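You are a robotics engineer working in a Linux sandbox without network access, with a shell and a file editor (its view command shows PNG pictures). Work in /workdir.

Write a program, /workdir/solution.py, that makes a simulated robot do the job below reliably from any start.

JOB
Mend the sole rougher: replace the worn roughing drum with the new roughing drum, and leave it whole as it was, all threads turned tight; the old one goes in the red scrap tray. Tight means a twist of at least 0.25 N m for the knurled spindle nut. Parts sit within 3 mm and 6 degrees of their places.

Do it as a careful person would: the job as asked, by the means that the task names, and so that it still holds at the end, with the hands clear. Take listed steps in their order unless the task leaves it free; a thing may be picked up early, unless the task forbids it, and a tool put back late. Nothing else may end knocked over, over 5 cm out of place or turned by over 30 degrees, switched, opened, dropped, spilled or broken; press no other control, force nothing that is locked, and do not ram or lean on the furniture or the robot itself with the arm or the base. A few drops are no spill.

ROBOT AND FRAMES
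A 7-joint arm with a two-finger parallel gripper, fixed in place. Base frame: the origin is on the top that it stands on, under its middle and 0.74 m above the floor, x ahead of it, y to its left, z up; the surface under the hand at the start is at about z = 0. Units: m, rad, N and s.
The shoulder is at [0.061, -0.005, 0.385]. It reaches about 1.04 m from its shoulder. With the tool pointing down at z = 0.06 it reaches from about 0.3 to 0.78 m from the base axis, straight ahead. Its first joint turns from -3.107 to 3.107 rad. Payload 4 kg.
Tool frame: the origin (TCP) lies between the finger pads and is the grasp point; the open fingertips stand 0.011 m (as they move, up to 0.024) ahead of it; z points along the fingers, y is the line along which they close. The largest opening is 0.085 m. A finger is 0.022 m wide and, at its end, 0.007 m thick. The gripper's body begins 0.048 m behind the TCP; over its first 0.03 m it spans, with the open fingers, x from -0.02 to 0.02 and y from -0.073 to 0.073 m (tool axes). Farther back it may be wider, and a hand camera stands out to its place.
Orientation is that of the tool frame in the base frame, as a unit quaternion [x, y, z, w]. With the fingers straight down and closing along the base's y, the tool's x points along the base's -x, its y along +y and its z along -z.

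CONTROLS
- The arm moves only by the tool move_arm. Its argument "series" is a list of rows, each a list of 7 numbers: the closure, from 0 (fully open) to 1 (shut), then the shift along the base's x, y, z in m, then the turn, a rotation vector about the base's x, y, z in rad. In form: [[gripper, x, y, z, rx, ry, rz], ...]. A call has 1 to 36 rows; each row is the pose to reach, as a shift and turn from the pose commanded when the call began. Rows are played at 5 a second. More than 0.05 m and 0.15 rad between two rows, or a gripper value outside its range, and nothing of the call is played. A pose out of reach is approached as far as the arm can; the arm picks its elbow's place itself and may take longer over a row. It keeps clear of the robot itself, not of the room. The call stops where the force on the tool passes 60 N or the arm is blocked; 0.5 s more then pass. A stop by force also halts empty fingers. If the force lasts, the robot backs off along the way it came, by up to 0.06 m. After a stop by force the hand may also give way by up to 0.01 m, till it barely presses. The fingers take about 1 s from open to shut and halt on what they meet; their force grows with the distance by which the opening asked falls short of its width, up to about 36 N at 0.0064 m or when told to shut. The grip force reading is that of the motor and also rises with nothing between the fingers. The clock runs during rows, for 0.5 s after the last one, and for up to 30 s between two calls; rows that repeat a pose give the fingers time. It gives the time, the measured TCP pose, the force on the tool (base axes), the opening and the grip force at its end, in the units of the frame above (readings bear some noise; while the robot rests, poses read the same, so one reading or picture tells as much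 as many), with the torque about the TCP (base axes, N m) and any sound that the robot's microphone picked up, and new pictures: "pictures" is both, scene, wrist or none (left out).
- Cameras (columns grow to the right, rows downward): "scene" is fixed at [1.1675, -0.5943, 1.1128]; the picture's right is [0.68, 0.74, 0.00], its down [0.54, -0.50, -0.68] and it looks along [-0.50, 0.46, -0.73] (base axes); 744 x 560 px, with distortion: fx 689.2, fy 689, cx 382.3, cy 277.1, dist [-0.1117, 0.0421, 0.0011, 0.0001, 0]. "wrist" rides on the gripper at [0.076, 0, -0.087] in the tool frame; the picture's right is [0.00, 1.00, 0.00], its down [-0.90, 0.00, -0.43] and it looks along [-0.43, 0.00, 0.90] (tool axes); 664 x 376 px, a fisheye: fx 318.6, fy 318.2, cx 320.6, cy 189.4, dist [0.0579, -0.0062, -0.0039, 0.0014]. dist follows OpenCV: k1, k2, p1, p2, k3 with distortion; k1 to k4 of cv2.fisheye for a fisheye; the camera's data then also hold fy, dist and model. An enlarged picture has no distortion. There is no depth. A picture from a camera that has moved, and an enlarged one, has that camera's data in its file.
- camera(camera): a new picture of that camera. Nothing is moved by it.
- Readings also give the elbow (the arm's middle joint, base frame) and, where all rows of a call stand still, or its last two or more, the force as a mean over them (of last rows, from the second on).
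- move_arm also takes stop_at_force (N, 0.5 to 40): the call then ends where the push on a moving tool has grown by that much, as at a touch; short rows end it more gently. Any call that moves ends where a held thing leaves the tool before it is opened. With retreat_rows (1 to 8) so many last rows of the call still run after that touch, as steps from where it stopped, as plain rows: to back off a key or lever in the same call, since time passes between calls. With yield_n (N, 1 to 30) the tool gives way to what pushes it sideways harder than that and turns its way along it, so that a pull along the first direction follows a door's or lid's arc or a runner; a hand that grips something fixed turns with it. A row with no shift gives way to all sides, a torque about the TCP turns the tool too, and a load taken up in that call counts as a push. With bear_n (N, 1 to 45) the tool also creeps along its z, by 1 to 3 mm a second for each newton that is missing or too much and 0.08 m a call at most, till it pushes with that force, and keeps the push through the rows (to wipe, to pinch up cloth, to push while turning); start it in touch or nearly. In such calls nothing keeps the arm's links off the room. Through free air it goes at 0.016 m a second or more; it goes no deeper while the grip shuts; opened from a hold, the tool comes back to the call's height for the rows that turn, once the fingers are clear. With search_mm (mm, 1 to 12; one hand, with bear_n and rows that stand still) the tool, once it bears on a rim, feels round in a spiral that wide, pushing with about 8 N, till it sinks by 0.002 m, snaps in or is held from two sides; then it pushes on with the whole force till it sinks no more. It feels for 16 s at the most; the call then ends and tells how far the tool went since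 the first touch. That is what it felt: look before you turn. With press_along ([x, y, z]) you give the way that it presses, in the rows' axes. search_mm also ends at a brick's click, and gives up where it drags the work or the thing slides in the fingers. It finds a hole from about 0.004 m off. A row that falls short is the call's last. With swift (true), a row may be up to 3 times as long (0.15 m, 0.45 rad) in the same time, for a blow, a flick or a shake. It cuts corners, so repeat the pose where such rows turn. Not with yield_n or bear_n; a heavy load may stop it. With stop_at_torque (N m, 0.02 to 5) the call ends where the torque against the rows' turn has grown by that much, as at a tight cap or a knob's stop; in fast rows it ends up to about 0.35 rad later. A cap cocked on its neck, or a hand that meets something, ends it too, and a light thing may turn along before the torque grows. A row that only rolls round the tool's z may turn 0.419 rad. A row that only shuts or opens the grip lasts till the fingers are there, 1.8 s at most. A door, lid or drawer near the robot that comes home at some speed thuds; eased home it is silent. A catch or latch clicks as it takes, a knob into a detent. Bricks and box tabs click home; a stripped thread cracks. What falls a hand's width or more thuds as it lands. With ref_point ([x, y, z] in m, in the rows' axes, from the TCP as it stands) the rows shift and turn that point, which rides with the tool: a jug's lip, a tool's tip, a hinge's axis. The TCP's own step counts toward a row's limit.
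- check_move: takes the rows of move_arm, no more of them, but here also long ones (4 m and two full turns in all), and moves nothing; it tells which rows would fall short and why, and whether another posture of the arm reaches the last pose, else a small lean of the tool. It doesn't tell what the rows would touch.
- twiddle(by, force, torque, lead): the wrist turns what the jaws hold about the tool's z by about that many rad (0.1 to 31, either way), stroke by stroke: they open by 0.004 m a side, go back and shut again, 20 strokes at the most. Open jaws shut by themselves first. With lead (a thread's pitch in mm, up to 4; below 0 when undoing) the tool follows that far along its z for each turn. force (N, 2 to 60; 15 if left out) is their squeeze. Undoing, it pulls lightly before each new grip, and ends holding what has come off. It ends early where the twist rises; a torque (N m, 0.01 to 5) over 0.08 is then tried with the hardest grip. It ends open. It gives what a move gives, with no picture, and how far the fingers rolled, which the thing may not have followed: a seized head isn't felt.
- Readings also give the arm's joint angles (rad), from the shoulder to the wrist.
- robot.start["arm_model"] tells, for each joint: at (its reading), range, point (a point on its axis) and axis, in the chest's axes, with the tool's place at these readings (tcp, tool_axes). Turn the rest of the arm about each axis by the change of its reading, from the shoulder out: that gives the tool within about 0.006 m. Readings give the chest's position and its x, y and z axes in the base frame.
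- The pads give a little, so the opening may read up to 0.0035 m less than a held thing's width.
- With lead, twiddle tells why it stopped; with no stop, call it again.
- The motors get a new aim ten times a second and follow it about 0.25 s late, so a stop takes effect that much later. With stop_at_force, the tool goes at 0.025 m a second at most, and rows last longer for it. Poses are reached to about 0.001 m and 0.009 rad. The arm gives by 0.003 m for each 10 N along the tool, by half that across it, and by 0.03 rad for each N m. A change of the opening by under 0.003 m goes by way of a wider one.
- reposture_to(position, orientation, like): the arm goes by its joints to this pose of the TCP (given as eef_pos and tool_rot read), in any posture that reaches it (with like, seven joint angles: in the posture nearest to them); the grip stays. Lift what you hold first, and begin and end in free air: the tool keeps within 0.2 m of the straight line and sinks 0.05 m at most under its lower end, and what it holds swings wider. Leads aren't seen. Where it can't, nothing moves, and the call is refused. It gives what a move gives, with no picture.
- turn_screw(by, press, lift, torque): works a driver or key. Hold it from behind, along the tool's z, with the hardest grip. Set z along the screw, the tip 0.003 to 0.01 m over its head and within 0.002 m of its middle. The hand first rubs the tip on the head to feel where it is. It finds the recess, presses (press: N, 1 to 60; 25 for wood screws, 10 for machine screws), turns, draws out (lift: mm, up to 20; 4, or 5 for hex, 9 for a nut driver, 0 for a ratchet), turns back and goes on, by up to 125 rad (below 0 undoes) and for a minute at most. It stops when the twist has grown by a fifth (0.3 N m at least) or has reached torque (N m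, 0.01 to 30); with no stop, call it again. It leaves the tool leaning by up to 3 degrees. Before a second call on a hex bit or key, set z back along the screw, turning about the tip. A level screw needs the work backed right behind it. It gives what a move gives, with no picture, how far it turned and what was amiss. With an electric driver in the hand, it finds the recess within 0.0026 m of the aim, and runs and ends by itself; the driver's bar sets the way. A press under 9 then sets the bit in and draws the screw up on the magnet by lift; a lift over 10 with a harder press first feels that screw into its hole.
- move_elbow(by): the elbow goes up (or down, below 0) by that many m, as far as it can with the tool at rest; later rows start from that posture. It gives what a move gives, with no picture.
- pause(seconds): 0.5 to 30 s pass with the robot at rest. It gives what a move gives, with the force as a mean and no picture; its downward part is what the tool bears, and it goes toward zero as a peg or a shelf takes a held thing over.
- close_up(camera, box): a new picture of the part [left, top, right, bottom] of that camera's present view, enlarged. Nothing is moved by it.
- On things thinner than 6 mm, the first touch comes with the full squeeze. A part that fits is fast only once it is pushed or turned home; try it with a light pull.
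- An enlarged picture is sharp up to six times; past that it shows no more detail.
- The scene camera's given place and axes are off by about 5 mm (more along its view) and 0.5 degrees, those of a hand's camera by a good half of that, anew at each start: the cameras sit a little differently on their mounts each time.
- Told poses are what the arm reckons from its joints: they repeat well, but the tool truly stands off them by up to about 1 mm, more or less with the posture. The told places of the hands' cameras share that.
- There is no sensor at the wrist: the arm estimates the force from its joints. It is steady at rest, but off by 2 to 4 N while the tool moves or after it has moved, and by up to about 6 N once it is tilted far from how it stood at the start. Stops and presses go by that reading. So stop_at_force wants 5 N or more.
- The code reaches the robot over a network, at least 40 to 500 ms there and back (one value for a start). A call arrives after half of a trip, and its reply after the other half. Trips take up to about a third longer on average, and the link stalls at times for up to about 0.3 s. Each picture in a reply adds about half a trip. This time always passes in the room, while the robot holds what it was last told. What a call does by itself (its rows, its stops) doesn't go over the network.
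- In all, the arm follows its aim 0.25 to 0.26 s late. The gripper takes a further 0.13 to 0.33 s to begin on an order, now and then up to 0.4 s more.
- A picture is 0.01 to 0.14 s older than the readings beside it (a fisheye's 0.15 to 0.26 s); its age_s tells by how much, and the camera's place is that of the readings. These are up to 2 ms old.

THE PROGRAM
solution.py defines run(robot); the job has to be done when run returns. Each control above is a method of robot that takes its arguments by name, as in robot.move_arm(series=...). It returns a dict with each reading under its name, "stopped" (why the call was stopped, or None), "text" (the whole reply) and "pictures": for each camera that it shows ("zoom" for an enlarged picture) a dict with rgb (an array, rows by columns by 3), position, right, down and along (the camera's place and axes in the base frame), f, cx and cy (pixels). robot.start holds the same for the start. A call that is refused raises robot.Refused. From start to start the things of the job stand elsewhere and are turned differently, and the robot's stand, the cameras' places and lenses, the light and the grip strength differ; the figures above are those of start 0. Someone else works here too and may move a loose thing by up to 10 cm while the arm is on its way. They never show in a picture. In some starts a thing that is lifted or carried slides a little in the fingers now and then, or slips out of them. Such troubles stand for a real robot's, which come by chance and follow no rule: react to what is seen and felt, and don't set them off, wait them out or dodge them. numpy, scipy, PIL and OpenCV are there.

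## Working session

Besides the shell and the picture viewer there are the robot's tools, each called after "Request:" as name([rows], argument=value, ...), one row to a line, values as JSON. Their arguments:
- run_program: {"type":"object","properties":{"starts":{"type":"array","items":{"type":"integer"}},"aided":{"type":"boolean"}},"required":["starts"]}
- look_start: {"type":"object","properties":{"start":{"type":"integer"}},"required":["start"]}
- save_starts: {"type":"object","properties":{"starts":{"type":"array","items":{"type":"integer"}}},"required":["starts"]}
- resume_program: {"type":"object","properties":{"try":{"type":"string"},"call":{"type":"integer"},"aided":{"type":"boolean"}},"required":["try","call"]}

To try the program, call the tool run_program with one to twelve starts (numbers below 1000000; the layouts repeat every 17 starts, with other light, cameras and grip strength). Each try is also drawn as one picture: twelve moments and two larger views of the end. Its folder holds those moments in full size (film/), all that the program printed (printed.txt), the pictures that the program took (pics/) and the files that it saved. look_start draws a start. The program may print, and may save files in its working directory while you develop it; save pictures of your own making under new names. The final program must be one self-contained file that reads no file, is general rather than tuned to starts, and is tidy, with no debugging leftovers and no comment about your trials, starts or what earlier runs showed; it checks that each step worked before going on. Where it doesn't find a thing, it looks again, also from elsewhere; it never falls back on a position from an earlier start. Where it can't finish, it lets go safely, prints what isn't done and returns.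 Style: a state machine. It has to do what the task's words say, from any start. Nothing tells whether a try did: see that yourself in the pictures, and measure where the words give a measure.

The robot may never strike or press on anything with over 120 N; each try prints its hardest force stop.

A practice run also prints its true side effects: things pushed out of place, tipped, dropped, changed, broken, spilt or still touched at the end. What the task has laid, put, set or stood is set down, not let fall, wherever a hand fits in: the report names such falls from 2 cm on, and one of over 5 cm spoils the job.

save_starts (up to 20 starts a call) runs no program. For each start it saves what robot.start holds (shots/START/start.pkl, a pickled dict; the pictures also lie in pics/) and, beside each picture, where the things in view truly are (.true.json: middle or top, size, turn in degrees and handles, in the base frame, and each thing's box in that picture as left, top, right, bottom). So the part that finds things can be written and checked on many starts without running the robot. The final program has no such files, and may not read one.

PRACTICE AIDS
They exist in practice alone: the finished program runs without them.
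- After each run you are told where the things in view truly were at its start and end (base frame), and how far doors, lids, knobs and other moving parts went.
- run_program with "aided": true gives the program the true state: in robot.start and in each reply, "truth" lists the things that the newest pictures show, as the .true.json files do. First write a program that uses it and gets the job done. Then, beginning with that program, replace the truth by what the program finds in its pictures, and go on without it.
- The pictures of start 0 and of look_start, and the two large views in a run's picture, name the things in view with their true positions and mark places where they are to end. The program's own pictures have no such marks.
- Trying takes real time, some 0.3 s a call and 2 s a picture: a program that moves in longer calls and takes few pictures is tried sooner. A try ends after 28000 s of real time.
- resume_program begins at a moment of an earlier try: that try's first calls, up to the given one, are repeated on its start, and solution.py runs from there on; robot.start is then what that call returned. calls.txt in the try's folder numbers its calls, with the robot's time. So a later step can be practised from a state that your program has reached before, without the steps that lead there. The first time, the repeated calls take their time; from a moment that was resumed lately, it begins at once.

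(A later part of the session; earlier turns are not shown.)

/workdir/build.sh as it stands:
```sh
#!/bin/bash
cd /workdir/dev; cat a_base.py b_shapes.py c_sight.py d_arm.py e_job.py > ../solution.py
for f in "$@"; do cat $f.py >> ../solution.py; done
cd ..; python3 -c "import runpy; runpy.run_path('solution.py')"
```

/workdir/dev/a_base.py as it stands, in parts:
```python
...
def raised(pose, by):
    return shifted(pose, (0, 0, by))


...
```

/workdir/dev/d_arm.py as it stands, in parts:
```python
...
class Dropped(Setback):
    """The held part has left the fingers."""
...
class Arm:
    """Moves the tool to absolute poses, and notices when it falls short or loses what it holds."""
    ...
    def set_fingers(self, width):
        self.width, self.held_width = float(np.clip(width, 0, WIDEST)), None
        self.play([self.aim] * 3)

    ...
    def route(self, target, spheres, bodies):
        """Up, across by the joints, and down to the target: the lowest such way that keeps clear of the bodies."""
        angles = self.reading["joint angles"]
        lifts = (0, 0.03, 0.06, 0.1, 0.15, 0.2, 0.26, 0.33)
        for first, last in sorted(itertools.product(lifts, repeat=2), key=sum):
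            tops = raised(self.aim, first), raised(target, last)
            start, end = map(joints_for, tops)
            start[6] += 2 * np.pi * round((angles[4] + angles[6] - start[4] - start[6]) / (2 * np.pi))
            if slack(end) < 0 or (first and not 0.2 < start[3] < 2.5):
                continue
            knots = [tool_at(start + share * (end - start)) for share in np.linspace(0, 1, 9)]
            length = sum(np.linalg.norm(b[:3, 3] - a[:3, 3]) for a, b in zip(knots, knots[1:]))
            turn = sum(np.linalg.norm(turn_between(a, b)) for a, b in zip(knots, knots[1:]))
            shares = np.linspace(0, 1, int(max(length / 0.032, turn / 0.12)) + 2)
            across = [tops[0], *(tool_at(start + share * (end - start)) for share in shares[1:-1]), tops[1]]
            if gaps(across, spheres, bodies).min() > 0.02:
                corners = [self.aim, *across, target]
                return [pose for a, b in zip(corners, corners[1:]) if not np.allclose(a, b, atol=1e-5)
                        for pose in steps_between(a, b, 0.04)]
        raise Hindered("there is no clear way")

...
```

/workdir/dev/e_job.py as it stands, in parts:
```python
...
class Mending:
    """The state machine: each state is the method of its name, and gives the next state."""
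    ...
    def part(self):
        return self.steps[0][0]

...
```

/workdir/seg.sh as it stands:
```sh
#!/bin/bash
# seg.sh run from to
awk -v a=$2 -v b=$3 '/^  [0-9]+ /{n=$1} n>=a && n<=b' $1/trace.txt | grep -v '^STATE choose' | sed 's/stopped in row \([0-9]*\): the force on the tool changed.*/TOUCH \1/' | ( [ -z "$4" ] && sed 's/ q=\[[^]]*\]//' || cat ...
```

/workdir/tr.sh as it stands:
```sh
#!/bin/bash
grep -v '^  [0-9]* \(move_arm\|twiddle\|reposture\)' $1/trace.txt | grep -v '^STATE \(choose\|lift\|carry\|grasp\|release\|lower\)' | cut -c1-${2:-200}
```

```bash
cd /workdir; ./seg.sh runs/023_start102 98 125; echo ......; ./seg.sh runs/023_start102 152 200
```

```text
  98 move_arm[1] t=383.7 p=[0.6226, -0.1419, 0.0523] F=[-1.1, 0.2, 2.9] w=0.0687 g=0.0 
  99 move_arm[6] t=385.5 p=[0.6288, -0.1259, 0.0285] F=[-0.5, -0.2, 2.1] w=0.0687 g=0.0 
  100 move_arm[3] t=388.1 p=[0.6289, -0.1263, 0.0288] F=[-0.9, 0.1, 2.3] w=0.0513 g=29.1 
STATE lift new drum fitted to the machine
  101 move_arm[4] t=389.5 p=[0.6288, -0.1256, 0.084] F=[-0.9, 0.6, 0.2] w=0.0513 g=28.8 
STATE carry new drum fitted to the machine
  102 move_arm[20] t=394.4 p=[0.4909, 0.0072, 0.2324] F=[0.4, 0.2, -2.6] w=0.0513 g=28.7 
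  103 move_arm[20] t=396.4 p=[0.4751, 0.0041, 0.2845] F=[0.5, 1.2, -1.3] w=0.0456 g=0.1 ['stopped in row 8: the held thing left the tool; the commanded pose is now the measured one']
SETBACK State.CARRY Dropped('it has left the fingers')
STATE hunt new drum fitted to the machine
  104 move_arm[3] t=398.0 p=[0.4751, 0.0037, 0.2846] F=[0.1, 1.2, -1.7] w=0.0576 g=0.1 
  105 move_arm[1] t=398.8 p=[0.4749, 0.0039, 0.3] F=[0.4, 1.0, -3.5] w=0.0576 g=0.1 
  106 move_arm[6] t=400.6 p=[0.4636, 0.0046, 0.3796] F=[0.0, 0.5, -0.8] w=0.0852 g=0.1 
  107 move_arm[2 wrist] t=401.6 p=[0.4639, 0.0048, 0.3795] F=[0.6, 0.4, -1.2] w=0.0852 g=0.1 
  108 move_arm[20] t=406.2 p=[0.4633, 0.0041, 0.3802] F=[0.0, 0.8, -1.1] w=0.0852 g=0.0 
  109 move_arm[2 both] t=407.2 p=[0.4633, 0.0042, 0.38] F=[0.1, 0.4, -1.0] w=0.0852 g=0.1 
  FALLEN hunt new drum 0.77 err=[-1.4  0.4  0.1] lean=6.0/172
  110 move_arm[9] t=412.6 p=[0.4724, -0.2041, 0.2028] F=[0.3, 0.9, 0.1] w=0.0852 g=0.1 
  111 move_arm[2 wrist] t=413.6 p=[0.4724, -0.2037, 0.2032] F=[0.0, 0.6, -0.3] w=0.0852 g=0.1 
  112 move_arm[11] t=416.4 p=[0.4722, -0.2036, 0.1831] F=[-0.1, 0.9, -0.5] w=0.0852 g=0.0 
  113 move_arm[2 wrist] t=417.4 p=[0.4723, -0.2037, 0.1832] F=[-0.1, 1.0, -0.9] w=0.0852 g=0.1 
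  114 move_arm[11] t=420.3 p=[0.4724, -0.204, 0.2034] F=[-0.6, 1.3, -1.5] w=0.0852 g=0.0 
  115 move_arm[2 wrist] t=421.3 p=[0.4724, -0.2039, 0.2034] F=[-0.4, 1.1, -1.3] w=0.0852 g=0.1 
  FALLEN hunt new drum 0.79 err=[ 0.1 -1.2 -1. ] lean=7.2/172
STATE approach new drum fitted to the machine
  116 move_arm[8] t=424.1 p=[0.5016, -0.2888, 0.1201] F=[-0.9, 2.2, 0.9] w=0.0693 g=0.2 
  117 move_arm[1] t=424.9 p=[0.5014, -0.2888, 0.12] F=[-0.9, 2.7, 0.8] w=0.0693 g=0.1 
  118 move_arm[2 wrist] t=425.9 p=[0.5015, -0.2888, 0.12] F=[-0.9, 2.7, 0.8] w=0.0693 g=0.0 
  SIGHT approach new drum 0.78 err=[-0.4 -0.3 -1.2] lean=7.4/172
  119 move_arm[3] t=427.2 p=[0.4854, -0.2378, 0.0607] F=[-1.9, 2.9, 0.7] w=0.0693 g=0.1 
  120 move_arm[2 wrist] t=428.2 p=[0.4852, -0.2376, 0.0602] F=[-2.5, 3.2, 0.5] w=0.0693 g=0.0 
  SIGHT approach new drum 0.67 err=[-0.4 -0.4 -0.7] lean=7.5/172
STATE grasp new drum fitted to the machine
  grip cost 2.20 [-0.7, 1.33, 0.0, 1.03, -0.35, 1.43, -0.5]
  121 move_arm[1] t=429.1 p=[0.4825, -0.2316, 0.0524] F=[-1.8, 2.5, 1.3] w=0.0693 g=0.1 
  122 move_arm[6] t=430.8 p=[0.4766, -0.2127, 0.0296] F=[-1.1, 0.8, 2.5] w=0.0693 g=0.1 
  123 move_arm[3] t=433.4 p=[0.4767, -0.213, 0.0299] F=[-1.2, 1.0, 2.0] w=0.0528 g=29.8 
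STATE lift new drum fitted to the machine
  124 move_arm[4] t=434.7 p=[0.4768, -0.2138, 0.0854] F=[-1.8, 2.6, -0.9] w=0.0528 g=29.2 
STATE carry new drum fitted to the machine
  125 move_arm[15] t=438.6 p=[0.4778, -0.0059, 0.2002] F=[-0.3, 1.3, -2.6] w=0.0528 g=29.1 
......
  152 move_arm[3] t=482.4 p=[0.4418, 0.1233, 0.0766] F=[0.0, 0.0, 0.0] w=0.0528 g=0.1 
  153 move_arm[2 wrist] t=483.3 p=[0.4416, 0.1235, 0.0774] F=[0.3, -0.3, -0.5] w=0.0528 g=0.0 
  SIGHT approach brass brush 0.66 err=[ 0.6 -0.9 -0.2] lean=0.0/0
STATE grasp brass brush fitted to the machine
  grip cost 0.13 [0.31, 0.88, 0.0, 2.01, 0.0, 0.24, -0.08]
  154 move_arm[1] t=484.4 p=[0.4415, 0.1237, 0.0678] F=[0.5, -0.1, 0.5] w=0.0528 g=0.0 
  155 move_arm[7] t=486.4 p=[0.4421, 0.1242, 0.0374] F=[0.1, 1.1, 1.0] w=0.0528 g=0.1 
  156 move_arm[3] t=488.9 p=[0.4422, 0.1242, 0.0375] F=[0.3, 0.9, 1.4] w=0.0345 g=29.2 
STATE lift brass brush fitted to the machine
  157 move_arm[4] t=490.3 p=[0.4413, 0.1241, 0.093] F=[-0.3, 2.0, -2.8] w=0.0345 g=28.9 
STATE carry brass brush fitted to the machine
  158 move_arm[10] t=492.9 p=[0.4707, -0.0057, 0.2088] F=[0.1, 0.2, -2.2] w=0.0345 g=28.8 
  159 move_arm[2 wrist] t=493.9 p=[0.4705, -0.0058, 0.2091] F=[0.6, 0.4, -2.5] w=0.0345 g=29.0 
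  HELD carry brass brush 0.59 shift=[0.2 0.8 2.6] err=[ 1.6 -0.6 -0.2] lean=0.4/0
STATE lower brass brush fitted to the machine
  160 move_arm[1] t=494.9 p=[0.4707, -0.0051, 0.1947] F=[0.2, 0.5, -2.0] w=0.0345 g=29.2 
  161 move_arm[15] t=496.2 p=[0.4693, -0.0058, 0.1846] F=[0.3, 1.9, -1.1] w=0.0288 g=0.1 ['stopped in row 4: the held thing left the tool; the commanded pose is now the measured one']
SETBACK State.LOWER Dropped('it has left the fingers')
STATE hunt brass brush fitted to the machine
  162 move_arm[3] t=497.8 p=[0.4703, -0.0058, 0.1847] F=[-0.1, 2.0, -1.1] w=0.0408 g=0.0 
  163 move_arm[4] t=499.2 p=[0.4697, -0.0058, 0.2555] F=[0.3, 0.6, -1.6] w=0.0408 g=0.1 
  164 move_arm[11] t=502.0 p=[0.47, -0.0066, 0.3801] F=[0.3, 0.8, -1.5] w=0.0852 g=0.0 
  165 move_arm[2 wrist] t=503.0 p=[0.4699, -0.0067, 0.3796] F=[-0.1, 0.7, -1.0] w=0.0852 g=0.0 
  166 move_arm[20] t=507.7 p=[0.4694, -0.0064, 0.3798] F=[-0.4, 0.9, -2.0] w=0.0852 g=0.1 
  167 move_arm[2 both] t=508.7 p=[0.4695, -0.0064, 0.3798] F=[-0.4, 1.0, -1.8] w=0.0852 g=0.1 
  FALLEN hunt brass brush 0.76 err=[ 0.7 -1.1 -1.3] lean=0.8/0
  168 move_arm[5] t=519.2 p=[0.4704, -0.0061, 0.2299] F=[0.0, -0.2, 0.2] w=0.0852 g=0.0 
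  169 move_arm[2 wrist] t=520.2 p=[0.4704, -0.0062, 0.2308] F=[0.2, 0.1, -0.6] w=0.0852 g=0.0 
  170 move_arm[11] t=523.1 p=[0.4711, -0.0062, 0.23] F=[-0.1, 0.0, -1.5] w=0.0852 g=0.0 
  171 move_arm[2 wrist] t=524.1 p=[0.4711, -0.0064, 0.23] F=[0.0, 0.2, -1.1] w=0.0852 g=0.0 
  172 move_arm[11] t=527.0 p=[0.4708, -0.0064, 0.2297] F=[-0.2, 1.2, -0.1] w=0.0852 g=0.1 
  173 move_arm[2 wrist] t=528.0 p=[0.4707, -0.0063, 0.2301] F=[-0.4, 1.1, -0.1] w=0.0852 g=0.0 
  FALLEN hunt brass brush 0.76 err=[ 0.7 -1.  -0.8] lean=0.6/0
STATE approach brass brush fitted to the machine
  174 move_arm[11] t=534.6 p=[0.4704, -0.0059, 0.1801] F=[0.2, 0.0, -0.1] w=0.0525 g=0.1 
STATE grasp brass brush fitted to the machine
  grip cost 0.00 [-0.01, 0.67, 0.0, 1.98, 0.0, 0.49, 0.01]
  175 move_arm[1] t=535.4 p=[0.4698, -0.0061, 0.1591] F=[-0.7, 0.7, -0.4] w=0.0525 g=0.1 
  176 move_arm[7] t=537.3 p=[0.4703, -0.0061, 0.1288] F=[0.2, 0.5, 1.3] w=0.0525 g=0.1 
  177 move_arm[3] t=539.7 p=[0.47, -0.0056, 0.129] F=[0.1, 0.6, -0.7] w=0.0339 g=29.2 
STATE lift brass brush fitted to the machine
  178 move_arm[6] t=541.5 p=[0.4707, -0.0063, 0.2098] F=[-0.4, 1.3, -4.1] w=0.0339 g=29.2 
STATE carry brass brush fitted to the machine
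  179 move_arm[1] t=542.3 p=[0.4704, -0.0062, 0.2095] F=[-0.4, 0.9, -3.5] w=0.0339 g=29.3 
  180 move_arm[2 wrist] t=543.3 p=[0.4705, -0.0061, 0.2096] F=[-0.3, 1.1, -3.6] w=0.0339 g=29.4 
  HELD carry brass brush 0.56 shift=[ 1.5  0.4 -0.5] err=[ 1.9 -0.7  0.4] lean=0.7/0
STATE lower brass brush fitted to the machine
  181 move_arm[1] t=544.4 p=[0.4688, -0.0055, 0.1914] F=[0.1, 0.6, -1.6] w=0.0339 g=29.1 
  182 move_arm[15] t=548.1 p=[0.4695, -0.0052, 0.1289] F=[-0.2, 0.7, 1.4] w=0.0339 g=29.5 ["TOUCH 15
STATE release brass brush fitted to the machine
  183 move_arm[3] t=549.9 p=[0.4695, -0.0052, 0.1289] F=[-0.4, 0.3, 0.2] w=0.0489 g=0.1 
  184 move_arm[5] t=551.5 p=[0.4691, -0.0051, 0.1992] F=[-0.8, -0.1, -2.8] w=0.0489 g=0.1 
  185 move_arm[2 wrist] t=552.4 p=[0.4691, -0.0052, 0.1987] F=[-0.7, 0.0, -2.2] w=0.0489 g=0.1 
  SIGHT release brass brush 0.69 err=[ 1.1 -1.1 -0.1] lean=0.6/0
STATE approach clamp flange fitted to the machine
  186 move_arm[7] t=554.6 p=[0.5213, 0.1235, 0.1444] F=[0.5, 0.0, -0.7] w=0.0588 g=0.1 
  187 move_arm[1] t=555.4 p=[0.5209, 0.1232, 0.1446] F=[0.6, 0.1, -0.5] w=0.0588 g=0.1 
  188 move_arm[2 wrist] t=556.4 p=[0.521, 0.1232, 0.1445] F=[0.4, 0.0, -0.5] w=0.0588 g=0.1 
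  SIGHT approach clamp flange 0.83 err=[ 0.7 -0.1 -0.9] lean=0.0/0
  189 move_arm[3] t=557.7 p=[0.5205, 0.1227, 0.0651] F=[0.1, 0.8, 0.3] w=0.0588 g=0.2 
  190 move_arm[2 wrist] t=558.7 p=[0.5205, 0.1227, 0.065] F=[0.6, 0.3, 0.0] w=0.0588 g=0.1 
  SIGHT approach clamp flange 0.77 err=[ 0.7 -0.1 -0.3] lean=0.0/0
STATE grasp clamp flange fitted to the machine
  grip cost 0.25 [0.26, 0.97, 0.0, 1.75, 0.0, 0.42, 0.49]
  191 move_arm[1] t=559.6 p=[0.5208, 0.1228, 0.055] F=[-0.1, 0.9, 0.2] w=0.0588 g=0.0 
  192 move_arm[7] t=561.6 p=[0.5204, 0.123, 0.0254] F=[0.2, 0.8, -0.2] w=0.0588 g=0.0 
  193 move_arm[3] t=563.4 p=[0.5203, 0.123, 0.0257] F=[0.5, 0.3, -0.7] w=0.0417 g=29.4 
STATE lift clamp flange fitted to the machine
  194 move_arm[4] t=564.8 p=[0.5206, 0.1227, 0.0805] F=[0.3, 1.3, -1.9] w=0.0417 g=28.7 
STATE carry clamp flange fitted to the machine
  195 move_arm[8] t=567.0 p=[0.4698, -0.007, 0.197] F=[-1.0, 0.8, -1.3] w=0.0417 g=29.5 
  196 move_arm[2 wrist] t=568.0 p=[0.4699, -0.0067, 0.1971] F=[-1.1, 0.7, -1.3] w=0.0417 g=29.3 
  HELD carry clamp flange 0.77 shift=[ 1.8  0.8 -0.3] err=[ 1.7 -0.5  0.2] lean=0.9/0
STATE lower clamp flange fitted to the machine
  197 move_arm[1] t=569.0 p=[0.4689, -0.0046, 0.1797] F=[-0.6, 0.9, 0.3] w=0.0417 g=29.3 
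  198 move_arm[10] t=571.6 p=[0.4694, -0.0054, 0.1413] F=[-0.7, -0.1, -0.1] w=0.0417 g=29.2 ["TOUCH 10
STATE release clamp flange fitted to the machine
  199 move_arm[3] t=573.4 p=[0.4686, -0.0046, 0.1412] F=[-0.3, 0.2, -0.5] w=0.0549 g=0.0 
  200 move_arm[5] t=575.0 p=[0.4694, -0.0045, 0.2116] F=[-0.6, -0.5, -2.2] w=0.0549 g=0.0 
```

```bash
cd /workdir && python3 - <<'E'
p='dev/d_arm.py'; s=open(p).read()
old='''        for first, last in sorted(itertools.product(lifts, repeat=2), key=sum):
            tops = raised(self.aim, first), raised(target, last)
            start, end = map(joints_for, tops)
'''
new='''        ways = [(raised(self.aim, first), raised(target, last)) for first in lifts for last in lifts]
        for tops in sorted(ways, key=lambda tops: np.sort([top[2, 3] for top in tops]) @ (0.2, 1)):
            start, end = map(joints_for, tops)
'''
assert old in s
s=s.replace(old,new).replace("(first and not 0.2 < start[3] < 2.5)","(tops[0][2, 3] > self.aim[2, 3] and not 0.2 < start[3] < 2.5)")
open(p,'w').write(s)
E
cat > dev/z_drop.py <<'E'

# ---- DEV ONLY: deliberate drops
_LIMIT=900
_run0=run
def run(robot):
    rng=np.random.default_rng(int(abs(robot.start['pictures']['scene']['position'][0])*1e6))
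    st=dict(m=None,done=set(),state='')
    play0=Arm.play; carry0=Mending.carry
    def carry(m):
        st['m']=m; key=len(m.steps)
        st['arm']=key not in st['done'] and rng.random()<(0.25 if m.part is guard else 0.6); st['done'].add(key)
        try: return carry0(m)
        finally: st['arm']=False
    def play(a,poses,**o):
        if st.get('arm') and a.held_width and len(poses)>3:
            st['arm']=False; k=int(rng.integers(1,len(poses)+1)); play0(a,poses[:k],**o)
            w=a.held_width; a.set_fingers(w+.006); print('DROP',st['m'].part.name,np.round(a.aim[:3,3],3).tolist(),end=' ')
            raise Dropped('let fall')
        return play0(a,poses,**o)
    Mending.carry=carry; Arm.play=play
    _run0(robot)
E
time python3 dev/plan.py 0 1 2 3 4 5 6 7 8 9 10 11 12 13 14 15 16 | grep -v room; ./build.sh z_log z_drop
```

```text
== 0 [ 0.47 -0.  ] tray [0.72 0.05] drum [ 0.63 -0.12]
   worn drum put in the scrap tray  cost 2.28 tilt 0.61 [ 1.01  1.69  0.93 -2.7 ] -> [1.39 0.78 1.2  2.08] 21 35 0.3s
   new drum fitted to the machine  cost 1.73 tilt 0.61 [ 1.2   1.33  0.88 -2.3 ] -> [ 1.01  1.69  0.93 -2.7 ] 36 9 0.1s
== 1 [ 0.37 -0.  ] tray [ 0.74 -0.09] drum [ 0.51 -0.14]
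   worn drum put in the scrap tray  cost 2.80 tilt -0.61 [1.02 1.67 1.06 0.01] -> [ 1.22  1.25  0.67 -1.18] 7 24 0.2s
   new drum fitted to the machine  cost 2.05 tilt -0.61 [ 1.29  1.05  1.38 -0.29] -> [1.02 1.67 1.06 0.01] 16 11 0.1s
== 2 [ 0.37 -0.06] tray [ 0.64 -0.07] drum [ 0.47 -0.18]
   worn drum put in the scrap tray  cost 2.76 tilt -0.61 [ 1.02  1.66  1.08 -0.03] -> [1.15 1.46 0.77 0.82] 7 19 0.2s
   new drum fitted to the machine  cost 2.07 tilt -0.61 [ 1.23  1.23  1.24 -0.35] -> [ 1.02  1.66  1.08 -0.03] 31 11 0.2s
== 3 [0.53 0.  ] tray [0.33 0.  ] drum [0.43 0.14]
   worn drum put in the scrap tray  cost 2.69 tilt -0.61 [ 1.18  1.16  1.34 -0.41] -> [ 1.05  1.86  0.83 -0.09] 8 10 0.2s
   new drum fitted to the machine  cost 2.07 tilt -0.61 [1.21 1.29 1.25 0.  ] -> [ 1.18  1.16  1.34 -0.41] 11 13 0.1s
== 4 [ 0.48 -0.14] tray [ 0.24 -0.23] drum [0.33 0.01]
   worn drum put in the scrap tray  cost 2.64 tilt -0.61 [ 1.19  1.15  1.39 -0.23] -> [1.08 1.75 0.92 0.09] 6 11 0.2s
   new drum fitted to the machine  cost 2.04 tilt -0.61 [1.07 1.8  0.88 0.02] -> [ 1.19  1.15  1.39 -0.23] 13 10 0.1s
== 5 [ 0.   -0.53] tray [ 0.01 -0.33] drum [ 0.2 -0.4]
   worn drum put in the scrap tray  cost 2.76 tilt -0.61 [ 1.2   1.11  1.26 -0.66] -> [ 1.03  2.12  0.6  -0.02] 13 33 0.2s
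   new drum fitted to the machine  cost 2.14 tilt -0.61 [1.25 1.17 1.32 0.15] -> [ 1.2   1.11  1.26 -0.66] 10 20 0.2s
== 6 [ 0.42 -0.21] tray [ 0.62 -0.13] drum [ 0.56 -0.36]
   worn drum put in the scrap tray  cost 2.31 tilt 0.61 [1.01 1.67 0.94 2.69] -> [1.1  1.64 0.63 2.45] 23 9 0.2s
   new drum fitted to the machine  cost 1.67 tilt 0.61 [1.24 1.21 0.91 2.19] -> [1.01 1.67 0.94 2.69] 9 9 0.1s
== 7 [ 0.42 -0.06] tray [ 0.65 -0.04] drum [0.38 0.07]
   worn drum put in the scrap tray  cost 2.73 tilt -0.61 [ 1.08  1.46  1.21 -0.04] -> [1.25 1.16 1.03 0.87] 6 18 0.2s
   new drum fitted to the machine  cost 2.04 tilt -0.61 [1.12 1.61 1.01 0.13] -> [ 1.08  1.46  1.21 -0.04] 8 11 0.1s
== 8 [ 0.37 -0.06] tray [ 0.69 -0.11] drum [ 0.49 -0.19]
   worn drum put in the scrap tray  cost 2.77 tilt -0.61 [ 1.02  1.66  1.08 -0.03] -> [ 1.11  1.6   0.48 -0.81] 6 25 0.3s
   new drum fitted to the machine  cost 2.06 tilt -0.61 [ 1.3   1.04  1.38 -0.32] -> [ 1.02  1.66  1.08 -0.03] 17 10 0.1s
== 9 [ 0.37 -0.06] tray [ 0.58 -0.18] drum [ 0.39 -0.17]
   worn drum put in the scrap tray  cost 2.72 tilt -0.61 [ 1.02  1.66  1.08 -0.03] -> [ 1.22  1.24  1.05 -0.74] 7 15 0.2s
   new drum fitted to the machine  cost 2.04 tilt -0.61 [ 1.16  1.45  1.12 -0.2 ] -> [ 1.02  1.66  1.08 -0.03] 7 10 0.1s
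== 10 [0.32 0.14] tray [0.6  0.21] drum [ 0.62 -0.01]
   worn drum put in the scrap tray  cost 2.72 tilt -0.61 [1.   1.72 1.03 0.  ] -> [ 1.29  1.03  1.18 -0.79] 10 17 0.2s
   new drum fitted to the machine  cost 2.12 tilt -0.61 [ 1.36  0.87  1.36 -0.67] -> [1.   1.72 1.03 0.  ] 8 18 0.1s
== 11 [ 0.42 -0.15] tray [ 0.6  -0.21] drum [ 0.81 -0.2 ]
   worn drum put in the scrap tray  cost 2.72 tilt -0.61 [ 1.12  1.34  1.29 -0.05] -> [ 1.27  1.09  1.14 -0.8 ] 8 13 0.2s
   new drum fitted to the machine  cost 2.25 tilt -0.61 [ 1.42  0.71  0.88 -1.56] -> [ 1.12  1.34  1.29 -0.05] 6 18 0.1s
== 12 [0.32 0.14] tray [0.54 0.12] drum [ 0.54 -0.03]
   worn drum put in the scrap tray  cost 2.71 tilt -0.61 [1.   1.72 1.03 0.  ] -> [1.18 1.35 1.05 0.59] 10 12 0.2s
   new drum fitted to the machine  cost 2.09 tilt -0.61 [ 1.06  1.88  0.63 -0.35] -> [1.   1.72 1.03 0.  ] 32 25 0.2s
== 13 [ 0.42 -0.21] tray [ 0.7  -0.21] drum [ 0.59 -0.4 ]
   worn drum put in the scrap tray  cost 2.29 tilt 0.61 [1.01 1.67 0.94 2.69] -> [ 1.43  0.66  1.27 -2.05] 29 37 0.3s
   new drum fitted to the machine  cost 1.65 tilt 0.61 [1.18 1.39 0.6  2.1 ] -> [1.01 1.67 0.94 2.69] 32 11 0.1s
== 14 [ 0.47 -0.15] tray [ 0.69 -0.11] drum [ 0.64 -0.34]
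   worn drum put in the scrap tray  cost 1.95 tilt 0.61 [1.01 1.68 0.9  2.63] -> [1.17 1.4  0.66 2.15] 21 10 0.2s
   new drum fitted to the machine  cost 1.35 tilt 0.61 [ 1.24  1.19  0.78 -2.02] -> [1.01 1.68 0.9  2.63] 26 32 0.3s
== 15 [ 0.45 -0.16] tray [0.37 0.01] drum [ 0.51 -0.07]
   worn drum put in the scrap tray  cost 2.66 tilt -0.61 [1.17 1.21 1.37 0.06] -> [1.07 1.77 0.89 0.17] 8 12 0.2s
   new drum fitted to the machine  cost 2.06 tilt -0.61 [1.28 1.07 1.37 0.26] -> [1.17 1.21 1.37 0.06] 7 9 0.1s
== 16 [ 0.42 -0.06] tray [ 0.69 -0.03] drum [ 0.69 -0.15]
   worn drum put in the scrap tray  cost 2.80 tilt -0.61 [ 1.08  1.46  1.21 -0.04] -> [1.24 1.18 0.91 1.  ] 7 20 0.2s
   new drum fitted to the machine  cost 2.40 tilt -0.61 [1.36 0.88 1.14 1.03] -> [ 1.08  1.46  1.21 -0.04] 4 19 0.2s
real	0m32.590s
user	0m32.041s
sys	0m0.233s
```

Request:
run_program(starts=[0,1,3,4,5,7], aided=true)

```text
start 0: the program ran to its end; ended at 1664 s after 548 calls; force stops 0; side effects: ro worn was dropped, not set down; picture: runs/024_start0/film.png
truly, at the start (base frame, m): new roughing drum middle [0.633, -0.118, 0.018], turned -74.0 degrees; brass brush middle [0.47, -0.005, 0.104], turned 0.0 degrees; clamp flange middle [0.47, -0.005, 0.122], turned 0.0 degrees; spindle guard middle [0.47, 0.008, 0.107], turned 0.0 degrees; knurled spindle nut middle [0.47, -0.005, 0.137], turned 0.0 degrees; worn roughing drum middle [0.47, -0.005, 0.06], turned 0.0 degrees; red scrap tray top [0.721, 0.052, 0.004], turned 14.0 degrees
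truly, at the end (base frame, m): new roughing drum middle [0.47, -0.005, 0.06], turned 86.0 degrees; brass brush middle [0.47, -0.005, 0.104], turned -73.0 degrees; clamp flange middle [0.47, -0.005, 0.122], turned -1.0 degrees; spindle guard middle [0.47, 0.008, 0.107], turned 0.0 degrees; knurled spindle nut middle [0.47, -0.005, 0.137], turned -35.0 degrees; worn roughing drum middle [0.747, 0.085, 0.029], turned 13.0 degrees; red scrap tray top [0.726, 0.053, 0.004], turned 12.0 degrees; leaflet middle [0.485, 0.29, 0.133], turned 2.0 degrees; red scrap tray middle [0.726, 0.053, 0.02], turned 12.0 degrees
DROP spindle nut [0.498, -0.038, 0.188] call 34 carry (spindle nut): let fall
DROP brass brush [0.476, 0.073, 0.199] call 66 carry (brass brush): let fall
call 173 approach (brass brush): a pose is out of reach
call 257 lift (brass brush): it has left the fingers
DROP spacer [0.492, 0.013, 0.186] call 293 carry (spacer): let fall
DROP worn drum [0.681, 0.058, 0.187] call 330 carry (worn drum): let fall
call 355 grasp (worn drum): the fingers have not closed on it
DROP new drum [0.613, -0.089, 0.152] call 379 carry (new drum): let fall
DROP spacer [0.571, 0.125, 0.111] call 422 carry (spacer): let fall
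DROP spindle nut [0.502, -0.106, 0.115] call 495 carry (spindle nut): let fall
The sole rougher is mended.
cpu 291

start 1: the program ran to its end; ended at 842 s after 263 calls; force stops 0; side effects: ro spacer on the floor; picture: runs/024_start1/film.png
truly, at the start (base frame, m): new roughing drum middle [0.505, -0.136, 0.018], turned -64.0 degrees; brass brush middle [0.37, -0.005, 0.104], turned 0.0 degrees; clamp flange middle [0.37, -0.005, 0.122], turned 0.0 degrees; spindle guard middle [0.37, 0.008, 0.107], turned 0.0 degrees; knurled spindle nut middle [0.37, -0.005, 0.137], turned 0.0 degrees; worn roughing drum middle [0.37, -0.005, 0.06], turned 0.0 degrees; red scrap tray top [0.742, -0.086, 0.004], turned 27.0 degrees; leaflet middle [0.36, 0.201, 0.133], turned 2.0 degrees
truly, at the end (base frame, m): new roughing drum middle [0.504, -0.138, 0.018], turned -61.0 degrees; brass brush middle [0.62, -0.166, 0.012], turned 50.0 degrees; clamp flange middle [0.561, -0.034, 0.006], turned 1.0 degrees; spindle guard middle [0.68, 0.086, 0.073], turned 1.0 degrees; knurled spindle nut middle [0.445, -0.112, 0.009], turned 165.0 degrees; worn roughing drum middle [0.37, -0.005, 0.06], turned 0.0 degrees; red scrap tray top [0.742, -0.086, 0.004], turned 27.0 degrees; red scrap tray middle [0.742, -0.086, 0.02], turned 27.0 degrees
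DROP spindle nut [0.391, -0.156, 0.183] call 38 carry (spindle nut): let fall
DROP brass brush [0.529, -0.078, 0.161] call 69 carry (brass brush): let fall
DROP spacer [0.392, -0.086, 0.172] call 104 carry (spacer): let fall
call 145 approach (spacer): it cannot be reached
call 158 approach (spacer): it cannot be reached
call 171 approach (spacer): it cannot be reached
call 183 approach (spacer): it cannot be reached
call 196 approach (spacer): it cannot be reached
call 208 approach (spacer): it cannot be reached
call 221 approach (spacer): it cannot be reached
call 235 approach (spacer): it cannot be reached
call 248 approach (spacer): it cannot be reached
call 261 approach (spacer): it cannot be reached
Not done: the spacer is not laid aside.
Not done: the worn drum is not put in the scrap tray.
Not done: the new drum is not fitted to the machine.
Not done: the spacer is not fitted to the machine.
Not done: the brass brush is not fitted to the machine.
Not done: the clamp flange is not fitted to the machine.
Not done: the spindle nut is not fitted to the machine.
Not done: the guard is not fitted to the machine.
cpu 137

start 3: the program ran to its end; ended at 307 s after 58 calls; force stops 0; side effects: ro guard on the floor; picture: runs/024_start3/film.png
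truly, at the start (base frame, m): new roughing drum middle [0.43, 0.142, 0.018], turned -99.0 degrees; brass brush middle [0.53, 0.005, 0.104], turned -180.0 degrees; clamp flange middle [0.53, 0.005, 0.122], turned -180.0 degrees; spindle guard middle [0.53, -0.008, 0.107], turned 180.0 degrees; knurled spindle nut middle [0.53, 0.005, 0.137], turned -180.0 degrees; worn roughing drum middle [0.53, 0.005, 0.06], turned -180.0 degrees; red scrap tray top [0.327, 0.002, 0.004], turned 167.0 degrees; leaflet middle [0.467, -0.277, 0.133], turned -165.0 degrees; red scrap tray middle [0.327, 0.002, 0.02], turned 167.0 degrees
truly, at the end (base frame, m): new roughing drum middle [0.43, 0.142, 0.018], turned -99.0 degrees; brass brush middle [0.53, 0.005, 0.104], turned -180.0 degrees; clamp flange middle [0.53, 0.005, 0.122], turned -180.0 degrees; knurled spindle nut middle [0.53, 0.005, 0.137], turned -180.0 degrees; worn roughing drum middle [0.53, 0.005, 0.06], turned -180.0 degrees; red scrap tray top [0.327, 0.002, 0.004], turned 167.0 degrees; leaflet middle [0.467, -0.277, 0.133], turned -165.0 degrees; red scrap tray middle [0.327, 0.002, 0.02], turned 167.0 degrees
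DROP guard [0.577, 0.032, 0.327] call 19 carry (guard): let fall
The guard is nowhere to be seen.
Not done: the guard is not laid aside.
Not done: the spindle nut is not laid aside.
Not done: the clamp flange is not laid aside.
Not done: the brass brush is not laid aside.
Not done: the spacer is not laid aside.
Not done: the worn drum is not put in the scrap tray.
Not done: the new drum is not fitted to the machine.
Not done: the spacer is not fitted to the machine.
Not done: the brass brush is not fitted to the machine.
Not done: the clamp flange is not fitted to the machine.
Not done: the spindle nut is not fitted to the machine.
Not done: the guard is not fitted to the machine.
cpu 246

start 4: the program ran to its end; ended at 1599 s after 580 calls; force stops 0; side effects: none; picture: runs/024_start4/film.png
truly, at the start (base frame, m): new roughing drum middle [0.329, 0.013, 0.018], turned -68.0 degrees; brass brush middle [0.48, -0.145, 0.104], turned -180.0 degrees; clamp flange middle [0.48, -0.145, 0.122], turned -180.0 degrees; spindle guard middle [0.48, -0.158, 0.107], turned 180.0 degrees; knurled spindle nut middle [0.48, -0.145, 0.137], turned -180.0 degrees; worn roughing drum middle [0.48, -0.145, 0.06], turned -180.0 degrees; red scrap tray top [0.238, -0.232, 0.004], turned 165.0 degrees
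truly, at the end (base frame, m): new roughing drum middle [0.48, -0.145, 0.06], turned -120.0 degrees; spindle spacer middle [0.48, -0.144, 0.085], turned -179.0 degrees; brass brush middle [0.395, -0.258, 0.012], turned 21.0 degrees; clamp flange middle [0.57, 0.015, 0.006], turned -165.0 degrees; spindle guard middle [0.696, -0.106, 0.073], turned 177.0 degrees; knurled spindle nut middle [0.482, 0.015, 0.009], turned 11.0 degrees; worn roughing drum middle [0.238, -0.232, 0.022], turned -115.0 degrees; red scrap tray top [0.238, -0.231, 0.004], turned 165.0 degrees; red scrap tray middle [0.238, -0.231, 0.02], turned 165.0 degrees; leaflet middle [0.622, -0.374, 0.133], turned 170.0 degrees
call 22 lower (guard): it has left the fingers
DROP brass brush [0.349, -0.284, 0.092] call 69 carry (brass brush): let fall
DROP worn drum [0.485, -0.151, 0.231] call 101 carry (worn drum): let fall
DROP brass brush [0.449, -0.195, 0.219] call 179 carry (brass brush): let fall
call 257 grasp (brass brush): the fingers have met something
call 279 grasp (brass brush): the fingers have met something
call 389 grasp (brass brush): the fingers have met something
call 444 grasp (brass brush): the fingers have met something
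call 467 grasp (brass brush): the fingers have met something
call 489 grasp (brass brush): the fingers have met something
call 511 grasp (brass brush): the fingers have met something
call 534 grasp (brass brush): the fingers have met something
call 556 grasp (brass brush): the fingers have met something
call 578 grasp (brass brush): the fingers have met something
Not done: the brass brush is not fitted to the machine.
Not done: the clamp flange is not fitted to the machine.
Not done: the spindle nut is not fitted to the machine.
Not done: the guard is not fitted to the machine.
cpu 233

start 5: the program ran to its end; ended at 556 s after 162 calls; force stops 0; side effects: none; picture: runs/024_start5/film.png
truly, at the start (base frame, m): new roughing drum middle [0.202, -0.403, 0.018], turned -38.0 degrees; brass brush middle [0.005, -0.53, 0.104], turned 90.0 degrees; clamp flange middle [0.005, -0.53, 0.122], turned 90.0 degrees; spindle guard middle [-0.008, -0.53, 0.107], turned 90.0 degrees; knurled spindle nut middle [0.005, -0.53, 0.137], turned 90.0 degrees; worn roughing drum middle [0.005, -0.53, 0.06], turned 90.0 degrees; red scrap tray top [0.01, -0.33, 0.004], turned 100.0 degrees; red scrap tray middle [0.01, -0.33, 0.02], turned 100.0 degrees; leaflet middle [-0.24, -0.649, 0.133], turned 81.0 degrees
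truly, at the end (base frame, m): 
DROP spindle nut [-0.082, -0.452, 0.188] call 34 carry (spindle nut): let fall
DROP clamp flange [0.061, -0.507, 0.19] call 72 carry (clamp flange): let fall
DROP spacer [-0.019, -0.51, 0.189] call 119 carry (spacer): let fall
call 134 hunt (spacer): there is no clear way
call 137 hunt (spacer): there is no clear way
call 140 hunt (spacer): there is no clear way
call 143 hunt (spacer): there is no clear way
call 146 hunt (spacer): there is no clear way
call 149 hunt (spacer): there is no clear way
call 152 hunt (spacer): there is no clear way
call 155 hunt (spacer): there is no clear way
call 158 hunt (spacer): there is no clear way
call 161 hunt (spacer): there is no clear way
Not done: the spacer is not laid aside.
Not done: the worn drum is not put in the scrap tray.
Not done: the new drum is not fitted to the machine.
Not done: the spacer is not fitted to the machine.
Not done: the brass brush is not fitted to the machine.
Not done: the clamp flange is not fitted to the machine.
Not done: the spindle nut is not fitted to the machine.
Not done: the guard is not fitted to the machine.
cpu 63

start 7: the program ran to its end; ended at 557 s after 108 calls; force stops 0; side effects: none; picture: runs/024_start7/film.png
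truly, at the start (base frame, m): new roughing drum middle [0.384, 0.067, 0.018], turned 172.0 degrees; brass brush middle [0.42, -0.055, 0.104], turned 0.0 degrees; clamp flange middle [0.42, -0.055, 0.122], turned 0.0 degrees; spindle guard middle [0.42, -0.042, 0.107], turned 0.0 degrees; knurled spindle nut middle [0.42, -0.055, 0.137], turned 0.0 degrees; worn roughing drum middle [0.42, -0.055, 0.06], turned 0.0 degrees; red scrap tray top [0.653, -0.039, 0.004], turned 168.0 degrees
truly, at the end (base frame, m): new roughing drum middle [0.384, 0.067, 0.018], turned 172.0 degrees; brass brush middle [0.42, -0.055, 0.104], turned 0.0 degrees; clamp flange middle [0.42, -0.055, 0.122], turned 0.0 degrees; spindle guard middle [0.749, -0.049, 0.06], turned -87.0 degrees; knurled spindle nut middle [0.42, -0.055, 0.137], turned 0.0 degrees; worn roughing drum middle [0.42, -0.055, 0.06], turned 0.0 degrees; red scrap tray top [0.77, -0.062, 0.004], turned -156.0 degrees
DROP guard [0.483, -0.07, 0.326] call 19 carry (guard): let fall
The guard is nowhere to be seen.
Not done: the guard is not laid aside.
Not done: the spindle nut is not laid aside.
Not done: the clamp flange is not laid aside.
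Not done: the brass brush is not laid aside.
Not done: the spacer is not laid aside.
Not done: the worn drum is not put in the scrap tray.
Not done: the new drum is not fitted to the machine.
Not done: the spacer is not fitted to the machine.
Not done: the brass brush is not fitted to the machine.
Not done: the clamp flange is not fitted to the machine.
Not done: the spindle nut is not fitted to the machine.
Not done: the guard is not fitted to the machine.
cpu 489
```

```bash
cd /workdir; for d in runs/01[5-9]_* runs/02[0-4]_*; do [ -f $d/trace.txt ] && awk -v d=$d '/^STATE/{st=$0; if($2=="lift"){t0=t}} /^  [0-9]+ /{t=$0; sub(/.* t=/,"",t); sub(/ .*/,"",t); l=$0} /SETBACK.*left the fingers/{print d, st, "dt=" t-t0, substr(l,1,70)}' $d/trace.txt; done
```

```text
runs/017_start1 STATE lift brass brush fitted to the machine dt=2   189 move_arm[4] t=589.6 p=[0.6192, -0.1662, 0.0928] F=[0.4, -0.6, 1.
runs/021_start9 STATE lift brass brush laid aside dt=2.3   74 move_arm[6] t=388.8 p=[0.3692, -0.0556, 0.2093] F=[-0.2, 0.5, 1.1
runs/021_start9 STATE lift spacer laid aside dt=2.1   103 move_arm[7] t=456.4 p=[0.3698, -0.0562, 0.1771] F=[-0.2, 0.3, 2.
runs/021_start9 STATE lift worn drum put in the scrap tray dt=2.7   133 move_arm[9] t=519.6 p=[0.3775, -0.0575, 0.1974] F=[0.3, 0.3, 1.5
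runs/022_start11 STATE carry spindle nut laid aside dt=9.7   35 move_arm[16] t=274.3 p=[0.4207, -0.3105, 0.0863] F=[-1.1, 0.5, -0
runs/022_start11 STATE lift spacer laid aside dt=2.8   77 move_arm[7] t=371.3 p=[0.4201, -0.1543, 0.1986] F=[0.2, 1.2, -0.6
runs/022_start14 STATE lift new drum fitted to the machine dt=2.4   104 move_arm[4] t=386.6 p=[0.6417, -0.3287, 0.0839] F=[0.4, 0.6, -0.
runs/023_start102 STATE carry new drum fitted to the machine dt=8.3   103 move_arm[20] t=396.4 p=[0.4751, 0.0041, 0.2845] F=[0.5, 1.2, -1.
runs/023_start102 STATE lower brass brush fitted to the machine dt=7.3   161 move_arm[15] t=496.2 p=[0.4693, -0.0058, 0.1846] F=[0.3, 1.9, -1
runs/024_start0 STATE lift brass brush laid aside dt=2.1   257 move_arm[4] t=846.5 p=[0.4364, 0.1338, 0.1069] F=[-1.4, -0.2, -3
runs/024_start4 STATE lower guard laid aside dt=8.7   22 move_arm[2] t=56.1 p=[0.6904, -0.1076, 0.17] F=[1.0, -1.7, 0.9] w
```

```bash
cd /workdir && ./tr.sh runs/024_start0 170 | sed -n 1,140p
```

```text
STATE survey guard laid aside
  CAL [470.6  -5.    0. ] -0.07 [2.7 0.5 1.9] [0.08, 0.25, 0.11] err=[ 0.6 -0.1 -1.4] lean=0.0/0 yaw=-0.1
  SURVEY tray [721.6  52.8  -0.6] leaflet [489.1 289.1  -1. ] drum [ 633.8 -117.8   -2.3]
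STATE approach guard laid aside
  grip cost 0.01 [0.02, 0.54, 0.0, 1.94, 0.0, 0.67, -0.02]
  HELD carry guard 0.82 shift=[ 0.4  0.1 -0.1] err=[ 0.8  0.4 -1.1] lean=0.1/0 yaw=-0.2
  SIGHT release guard 0.81 err=[ 0.7 -0.4 -1.7] lean=0.0/0 yaw=-0.3
STATE approach spindle nut laid aside
  grip cost 0.44 [-0.01, 0.61, 0.0, 1.96, 0.0, 0.57, 0.01]
STATE unscrew spindle nut laid aside
SETBACK State.CARRY Dropped('let fall')
STATE hunt spindle nut laid aside
  FALLEN hunt spindle nut 0.83 err=[ 0.4  0.6 -1.3] lean=3.0/0 yaw=-17.2
  FALLEN hunt spindle nut 0.76 err=[ 0.4  0.5 -0.8] lean=3.7/0 yaw=17.5
STATE approach clamp flange laid aside
  grip cost 0.07 [-0.01, 0.64, 0.0, 1.97, 0.0, 0.53, 0.01]
  HELD carry clamp flange 0.75 shift=[ 0.3 -0.2 -0.6] err=[ 1.4 -0.3  0.7] lean=1.0/0
  SIGHT release clamp flange 0.68 err=[ 0.5  0.2 -0.1] lean=0.0/0
STATE approach brass brush laid aside
  grip cost 0.00 [-0.01, 0.67, 0.0, 1.98, 0.0, 0.5, 0.01]
SETBACK State.CARRY Dropped('let fall')
STATE hunt brass brush laid aside
  FALLEN hunt brass brush 0.75 err=[ 1.8 -0.4  1.5] lean=175.2/180
  FALLEN hunt brass brush 0.72 err=[1.  0.4 0.9] lean=179.9/180
STATE approach brass brush laid aside
  SIGHT approach brass brush 0.80 err=[1.1 0.3 1.4] lean=179.5/180
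  SIGHT approach brass brush 0.81 err=[ 0.8 -0.1  0. ] lean=178.3/180
  grip cost 9.69 [0.01, 1.09, 0.0, 1.65, -0.64, 0.8, 2.61]
  HELD carry brass brush 0.71 shift=[ 0.8 -0.9  0. ] err=[ 1.4  0.1 -0.8] lean=109.4/104
STATE hunt brass brush laid aside
  FALLEN hunt brass brush 0.72 err=[ 1.9 -0.   2.5] lean=177.3/180
  FALLEN hunt brass brush 0.70 err=[1.1 0.1 0.9] lean=179.7/180
STATE approach brass brush laid aside
  SIGHT approach brass brush 0.60 err=[ 1.3 -0.4  0.8] lean=179.2/180
  SIGHT approach brass brush 0.55 err=[ 0.9 -0.3  1.4] lean=179.5/180
  grip cost 11.67 [-0.29, 1.38, 0.0, 2.35, 1.01, -1.19, 0.62]
  HELD carry brass brush 0.70 shift=[-0.5 -0.8  1.1] err=[ 0.4  0.5 -1.2] lean=81.3/80
STATE hunt brass brush laid aside
  FALLEN hunt brass brush 0.73 err=[1.4 0.4 2.3] lean=177.0/180
  FALLEN hunt brass brush 0.69 err=[0.7 0.6 0.6] lean=179.1/180
STATE approach brass brush laid aside
  SIGHT approach brass brush 0.61 err=[ 0.3 -0.4  2. ] lean=179.5/180
  SIGHT approach brass brush 0.60 err=[ 1.1  1.1 -0.3] lean=178.1/180
  grip cost 10.60 [-0.23, 1.27, 0.0, 2.27, 1.11, -1.0, 0.48]
  HELD carry brass brush 0.75 shift=[ 0.6 -0.7 -0.8] err=[ 1.6  0.1 -1.3] lean=85.9/84
STATE hunt brass brush laid aside
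  FALLEN hunt brass brush 0.69 err=[1.8 0.5 1.8] lean=176.4/180
  FALLEN hunt brass brush 0.69 err=[1.2 0.8 0.7] lean=179.3/180
STATE approach brass brush laid aside
  UNWIND
SETBACK State.APPROACH Hindered('a pose is out of reach')
STATE hunt brass brush laid aside
  UNWIND
  FALLEN hunt brass brush 0.72 err=[1.7 0.3 1.2] lean=174.9/180
  FALLEN hunt brass brush 0.69 err=[1.2 0.7 0.9] lean=179.7/180
STATE approach brass brush laid aside
  SIGHT approach brass brush 0.64 err=[1.1 0.2 1.4] lean=179.6/180
  SIGHT approach brass brush 0.67 err=[ 1.7  1.9 -1.4] lean=177.0/180
  grip cost 11.30 [-0.3, 1.34, 0.0, 2.35, 1.05, -1.09, 0.61]
  HELD carry brass brush 0.76 shift=[ 0.8 -0.9 -0.8] err=[ 0.3  0.6 -1.9] lean=85.9/83
STATE hunt brass brush laid aside
  FALLEN hunt brass brush 0.71 err=[ 1.8 -0.2  3. ] lean=177.7/180
  FALLEN hunt brass brush 0.71 err=[ 1.1 -0.   0.9] lean=179.3/180
STATE approach brass brush laid aside
  SIGHT approach brass brush 0.68 err=[ 0.7 -0.6  2.2] lean=179.5/180
  SIGHT approach brass brush 0.75 err=[ 1.3  0.7 -1.3] lean=177.7/180
  grip cost 10.45 [-0.18, 1.2, 0.0, 2.27, 1.14, -0.87, 0.43]
  HELD carry brass brush 0.68 shift=[ 0.5 -0.8 -1.8] err=[ 0.6  0.8 -1.3] lean=92.1/90
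STATE hunt brass brush laid aside
  FALLEN hunt brass brush 0.59 err=[ 2.3 -0.8  2.4] lean=91.5/90
  FALLEN hunt brass brush 0.46 err=[ 2.  -0.6 -0.9] lean=92.3/90
STATE approach brass brush laid aside
  SIGHT approach brass brush 0.50 err=[0.3 0.3 2.1] lean=90.5/90
  SIGHT approach brass brush 0.52 err=[1.  0.5 1.7] lean=90.4/90
  grip cost 3.04 [0.74, 0.94, 0.0, 2.08, 1.33, 0.54, -2.46]
SETBACK State.LIFT Dropped('it has left the fingers')
STATE hunt brass brush laid aside
  FALLEN hunt brass brush 0.79 err=[0.9 0.4 0.8] lean=1.9/0
  FALLEN hunt brass brush 0.74 err=[ 1.  -0.2 -1.1] lean=0.6/0
STATE approach brass brush laid aside
  SIGHT approach brass brush 0.75 err=[ 1.  -0.  -1.2] lean=0.0/0
  SIGHT approach brass brush 0.66 err=[ 1.2  0.1 -0.5] lean=0.0/0
  grip cost 0.12 [0.25, 0.91, 0.0, 1.88, 0.0, 0.35, 0.74]
  HELD carry brass brush 0.53 shift=[-0.2 -0.1 -0.9] err=[1.9 0.9 0.3] lean=0.3/0
  SIGHT release brass brush 0.67 err=[ 1.1  0.3 -0.3] lean=0.0/0
STATE approach spacer laid aside
  grip cost 0.79 [-0.01, 0.73, 0.0, 1.99, 0.0, 0.43, 0.01]
SETBACK State.CARRY Dropped('let fall')
STATE hunt spacer laid aside
  UNWIND
  FALLEN hunt spacer 0.82 err=[ 0.7  1.6 -0.4] lean=7.2/0
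  FALLEN hunt spacer 0.81 err=[ 0.7  0.7 -1.6] lean=0.3/0
STATE approach spacer laid aside
  SIGHT approach spacer 0.77 err=[ 1.   0.8 -1.5] lean=0.3/0
  SIGHT approach spacer 0.69 err=[ 0.5  1.  -1.1] lean=0.3/0
  grip cost 1.95 [0.05, 0.88, 0.0, 1.84, 0.01, 0.43, -0.07]
  HELD carry spacer 0.76 shift=[ 0.8 -0.2 -0.2] err=[ 0.6  0.6 -0.9] lean=0.8/0
  SIGHT release spacer 0.80 err=[ 1.3 -0.2 -0.4] lean=0.0/0
STATE approach worn drum put in the scrap tray
  grip cost 2.27 [0.36, 1.01, 0.0, 1.69, 0.62, 0.93, -2.7]
SETBACK State.CARRY Dropped('let fall')
STATE hunt worn drum put in the scrap tray
  FALLEN hunt worn drum 0.62 err=[ 1.   0.6 -0.5] lean=89.9/90
  FALLEN hunt worn drum 0.56 err=[ 0.5  0.3 -0.9] lean=89.5/90
STATE approach worn drum put in the scrap tray
  SIGHT approach worn drum 0.64 err=[ 1.7  1.4 -4.2] lean=91.0/90
  SIGHT approach worn drum 0.63 err=[ 1.7  1.4 -5. ] lean=88.8/90
  SIGHT approach worn drum 0.68 err=[ 2.5  1.2 -5.1] lean=89.7/90
  grip cost 2.36 [-0.13, 1.49, 0.0, 0.49, -0.59, 1.31, 2.15]
SETBACK State.GRASP Setback('the fingers have not closed on it')
STATE hunt worn drum put in the scrap tray
  FALLEN hunt worn drum 0.62 err=[2.5 0.1 0.8] lean=90.1/90
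  FALLEN hunt worn drum 0.57 err=[ 0.9 -0.4  0. ] lean=89.3/90
STATE approach new drum fitted to the machine
  SIGHT approach new drum 0.82 err=[ 0.7  0.3 -1. ] lean=0.0/0
  SIGHT approach new drum 0.92 err=[0.6 0.5 0. ] lean=0.0/0
  grip cost 1.72 [0.12, 1.2, 0.0, 1.33, 0.83, 0.88, -2.3]
SETBACK State.CARRY Dropped('let fall')
STATE hunt new drum fitted to the machine
  FALLEN hunt new drum 0.89 err=[ 0.5  0.2 -2.5] lean=0.2/0
  FALLEN hunt new drum 0.80 err=[ 0.6  0.1 -0.7] lean=0.6/0
STATE approach new drum fitted to the machine
  SIGHT approach new drum 0.80 err=[ 0.4 -0.1 -0.5] lean=0.0/0
  SIGHT approach new drum 0.90 err=[ 0.5 -0.2  0.2] lean=0.0/0
  grip cost 1.74 [-0.47, 1.27, 0.0, 1.11, -0.6, 1.14, 2.39]
  HELD carry new drum 0.96 shift=[-0.3 -0.6 -0.2] err=[ 0.7 -0.1  0.3] lean=0.2/0
  SIGHT release new drum 0.86 err=[ 1.1  0.  -0.5] lean=1.1/0
STATE approach spacer fitted to the machine
  SIGHT approach spacer 0.86 err=[ 1.4 -0.  -0.2] lean=0.0/0
  SIGHT approach spacer 0.80 err=[ 1.2  0.1 -0.8] lean=0.0/0
  grip cost 0.90 [0.24, 1.03, 0.0, 1.56, 0.0, 0.56, 0.08]
SETBACK State.CARRY Dropped('let fall')
STATE hunt spacer fitted to the machine
  FALLEN hunt spacer 0.81 err=[0.9 1.3 0.4] lean=5.8/0
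  FALLEN hunt spacer 0.86 err=[ 0.5  0.6 -0.8] lean=0.7/0
STATE approach spacer fitted to the machine
  SIGHT approach spacer 0.89 err=[ 0.7  0.8 -0.1] lean=0.0/0
  SIGHT approach spacer 0.80 err=[ 0.6  0.7 -0.6] lean=0.0/0
  grip cost 0.90 [0.23, 1.03, 0.0, 1.56, 0.0, 0.56, 0.06]
  HELD carry spacer 0.75 shift=[ 0.3 -0.3  0.4] err=[ 1.   0.2 -0.6] lean=0.5/0
```

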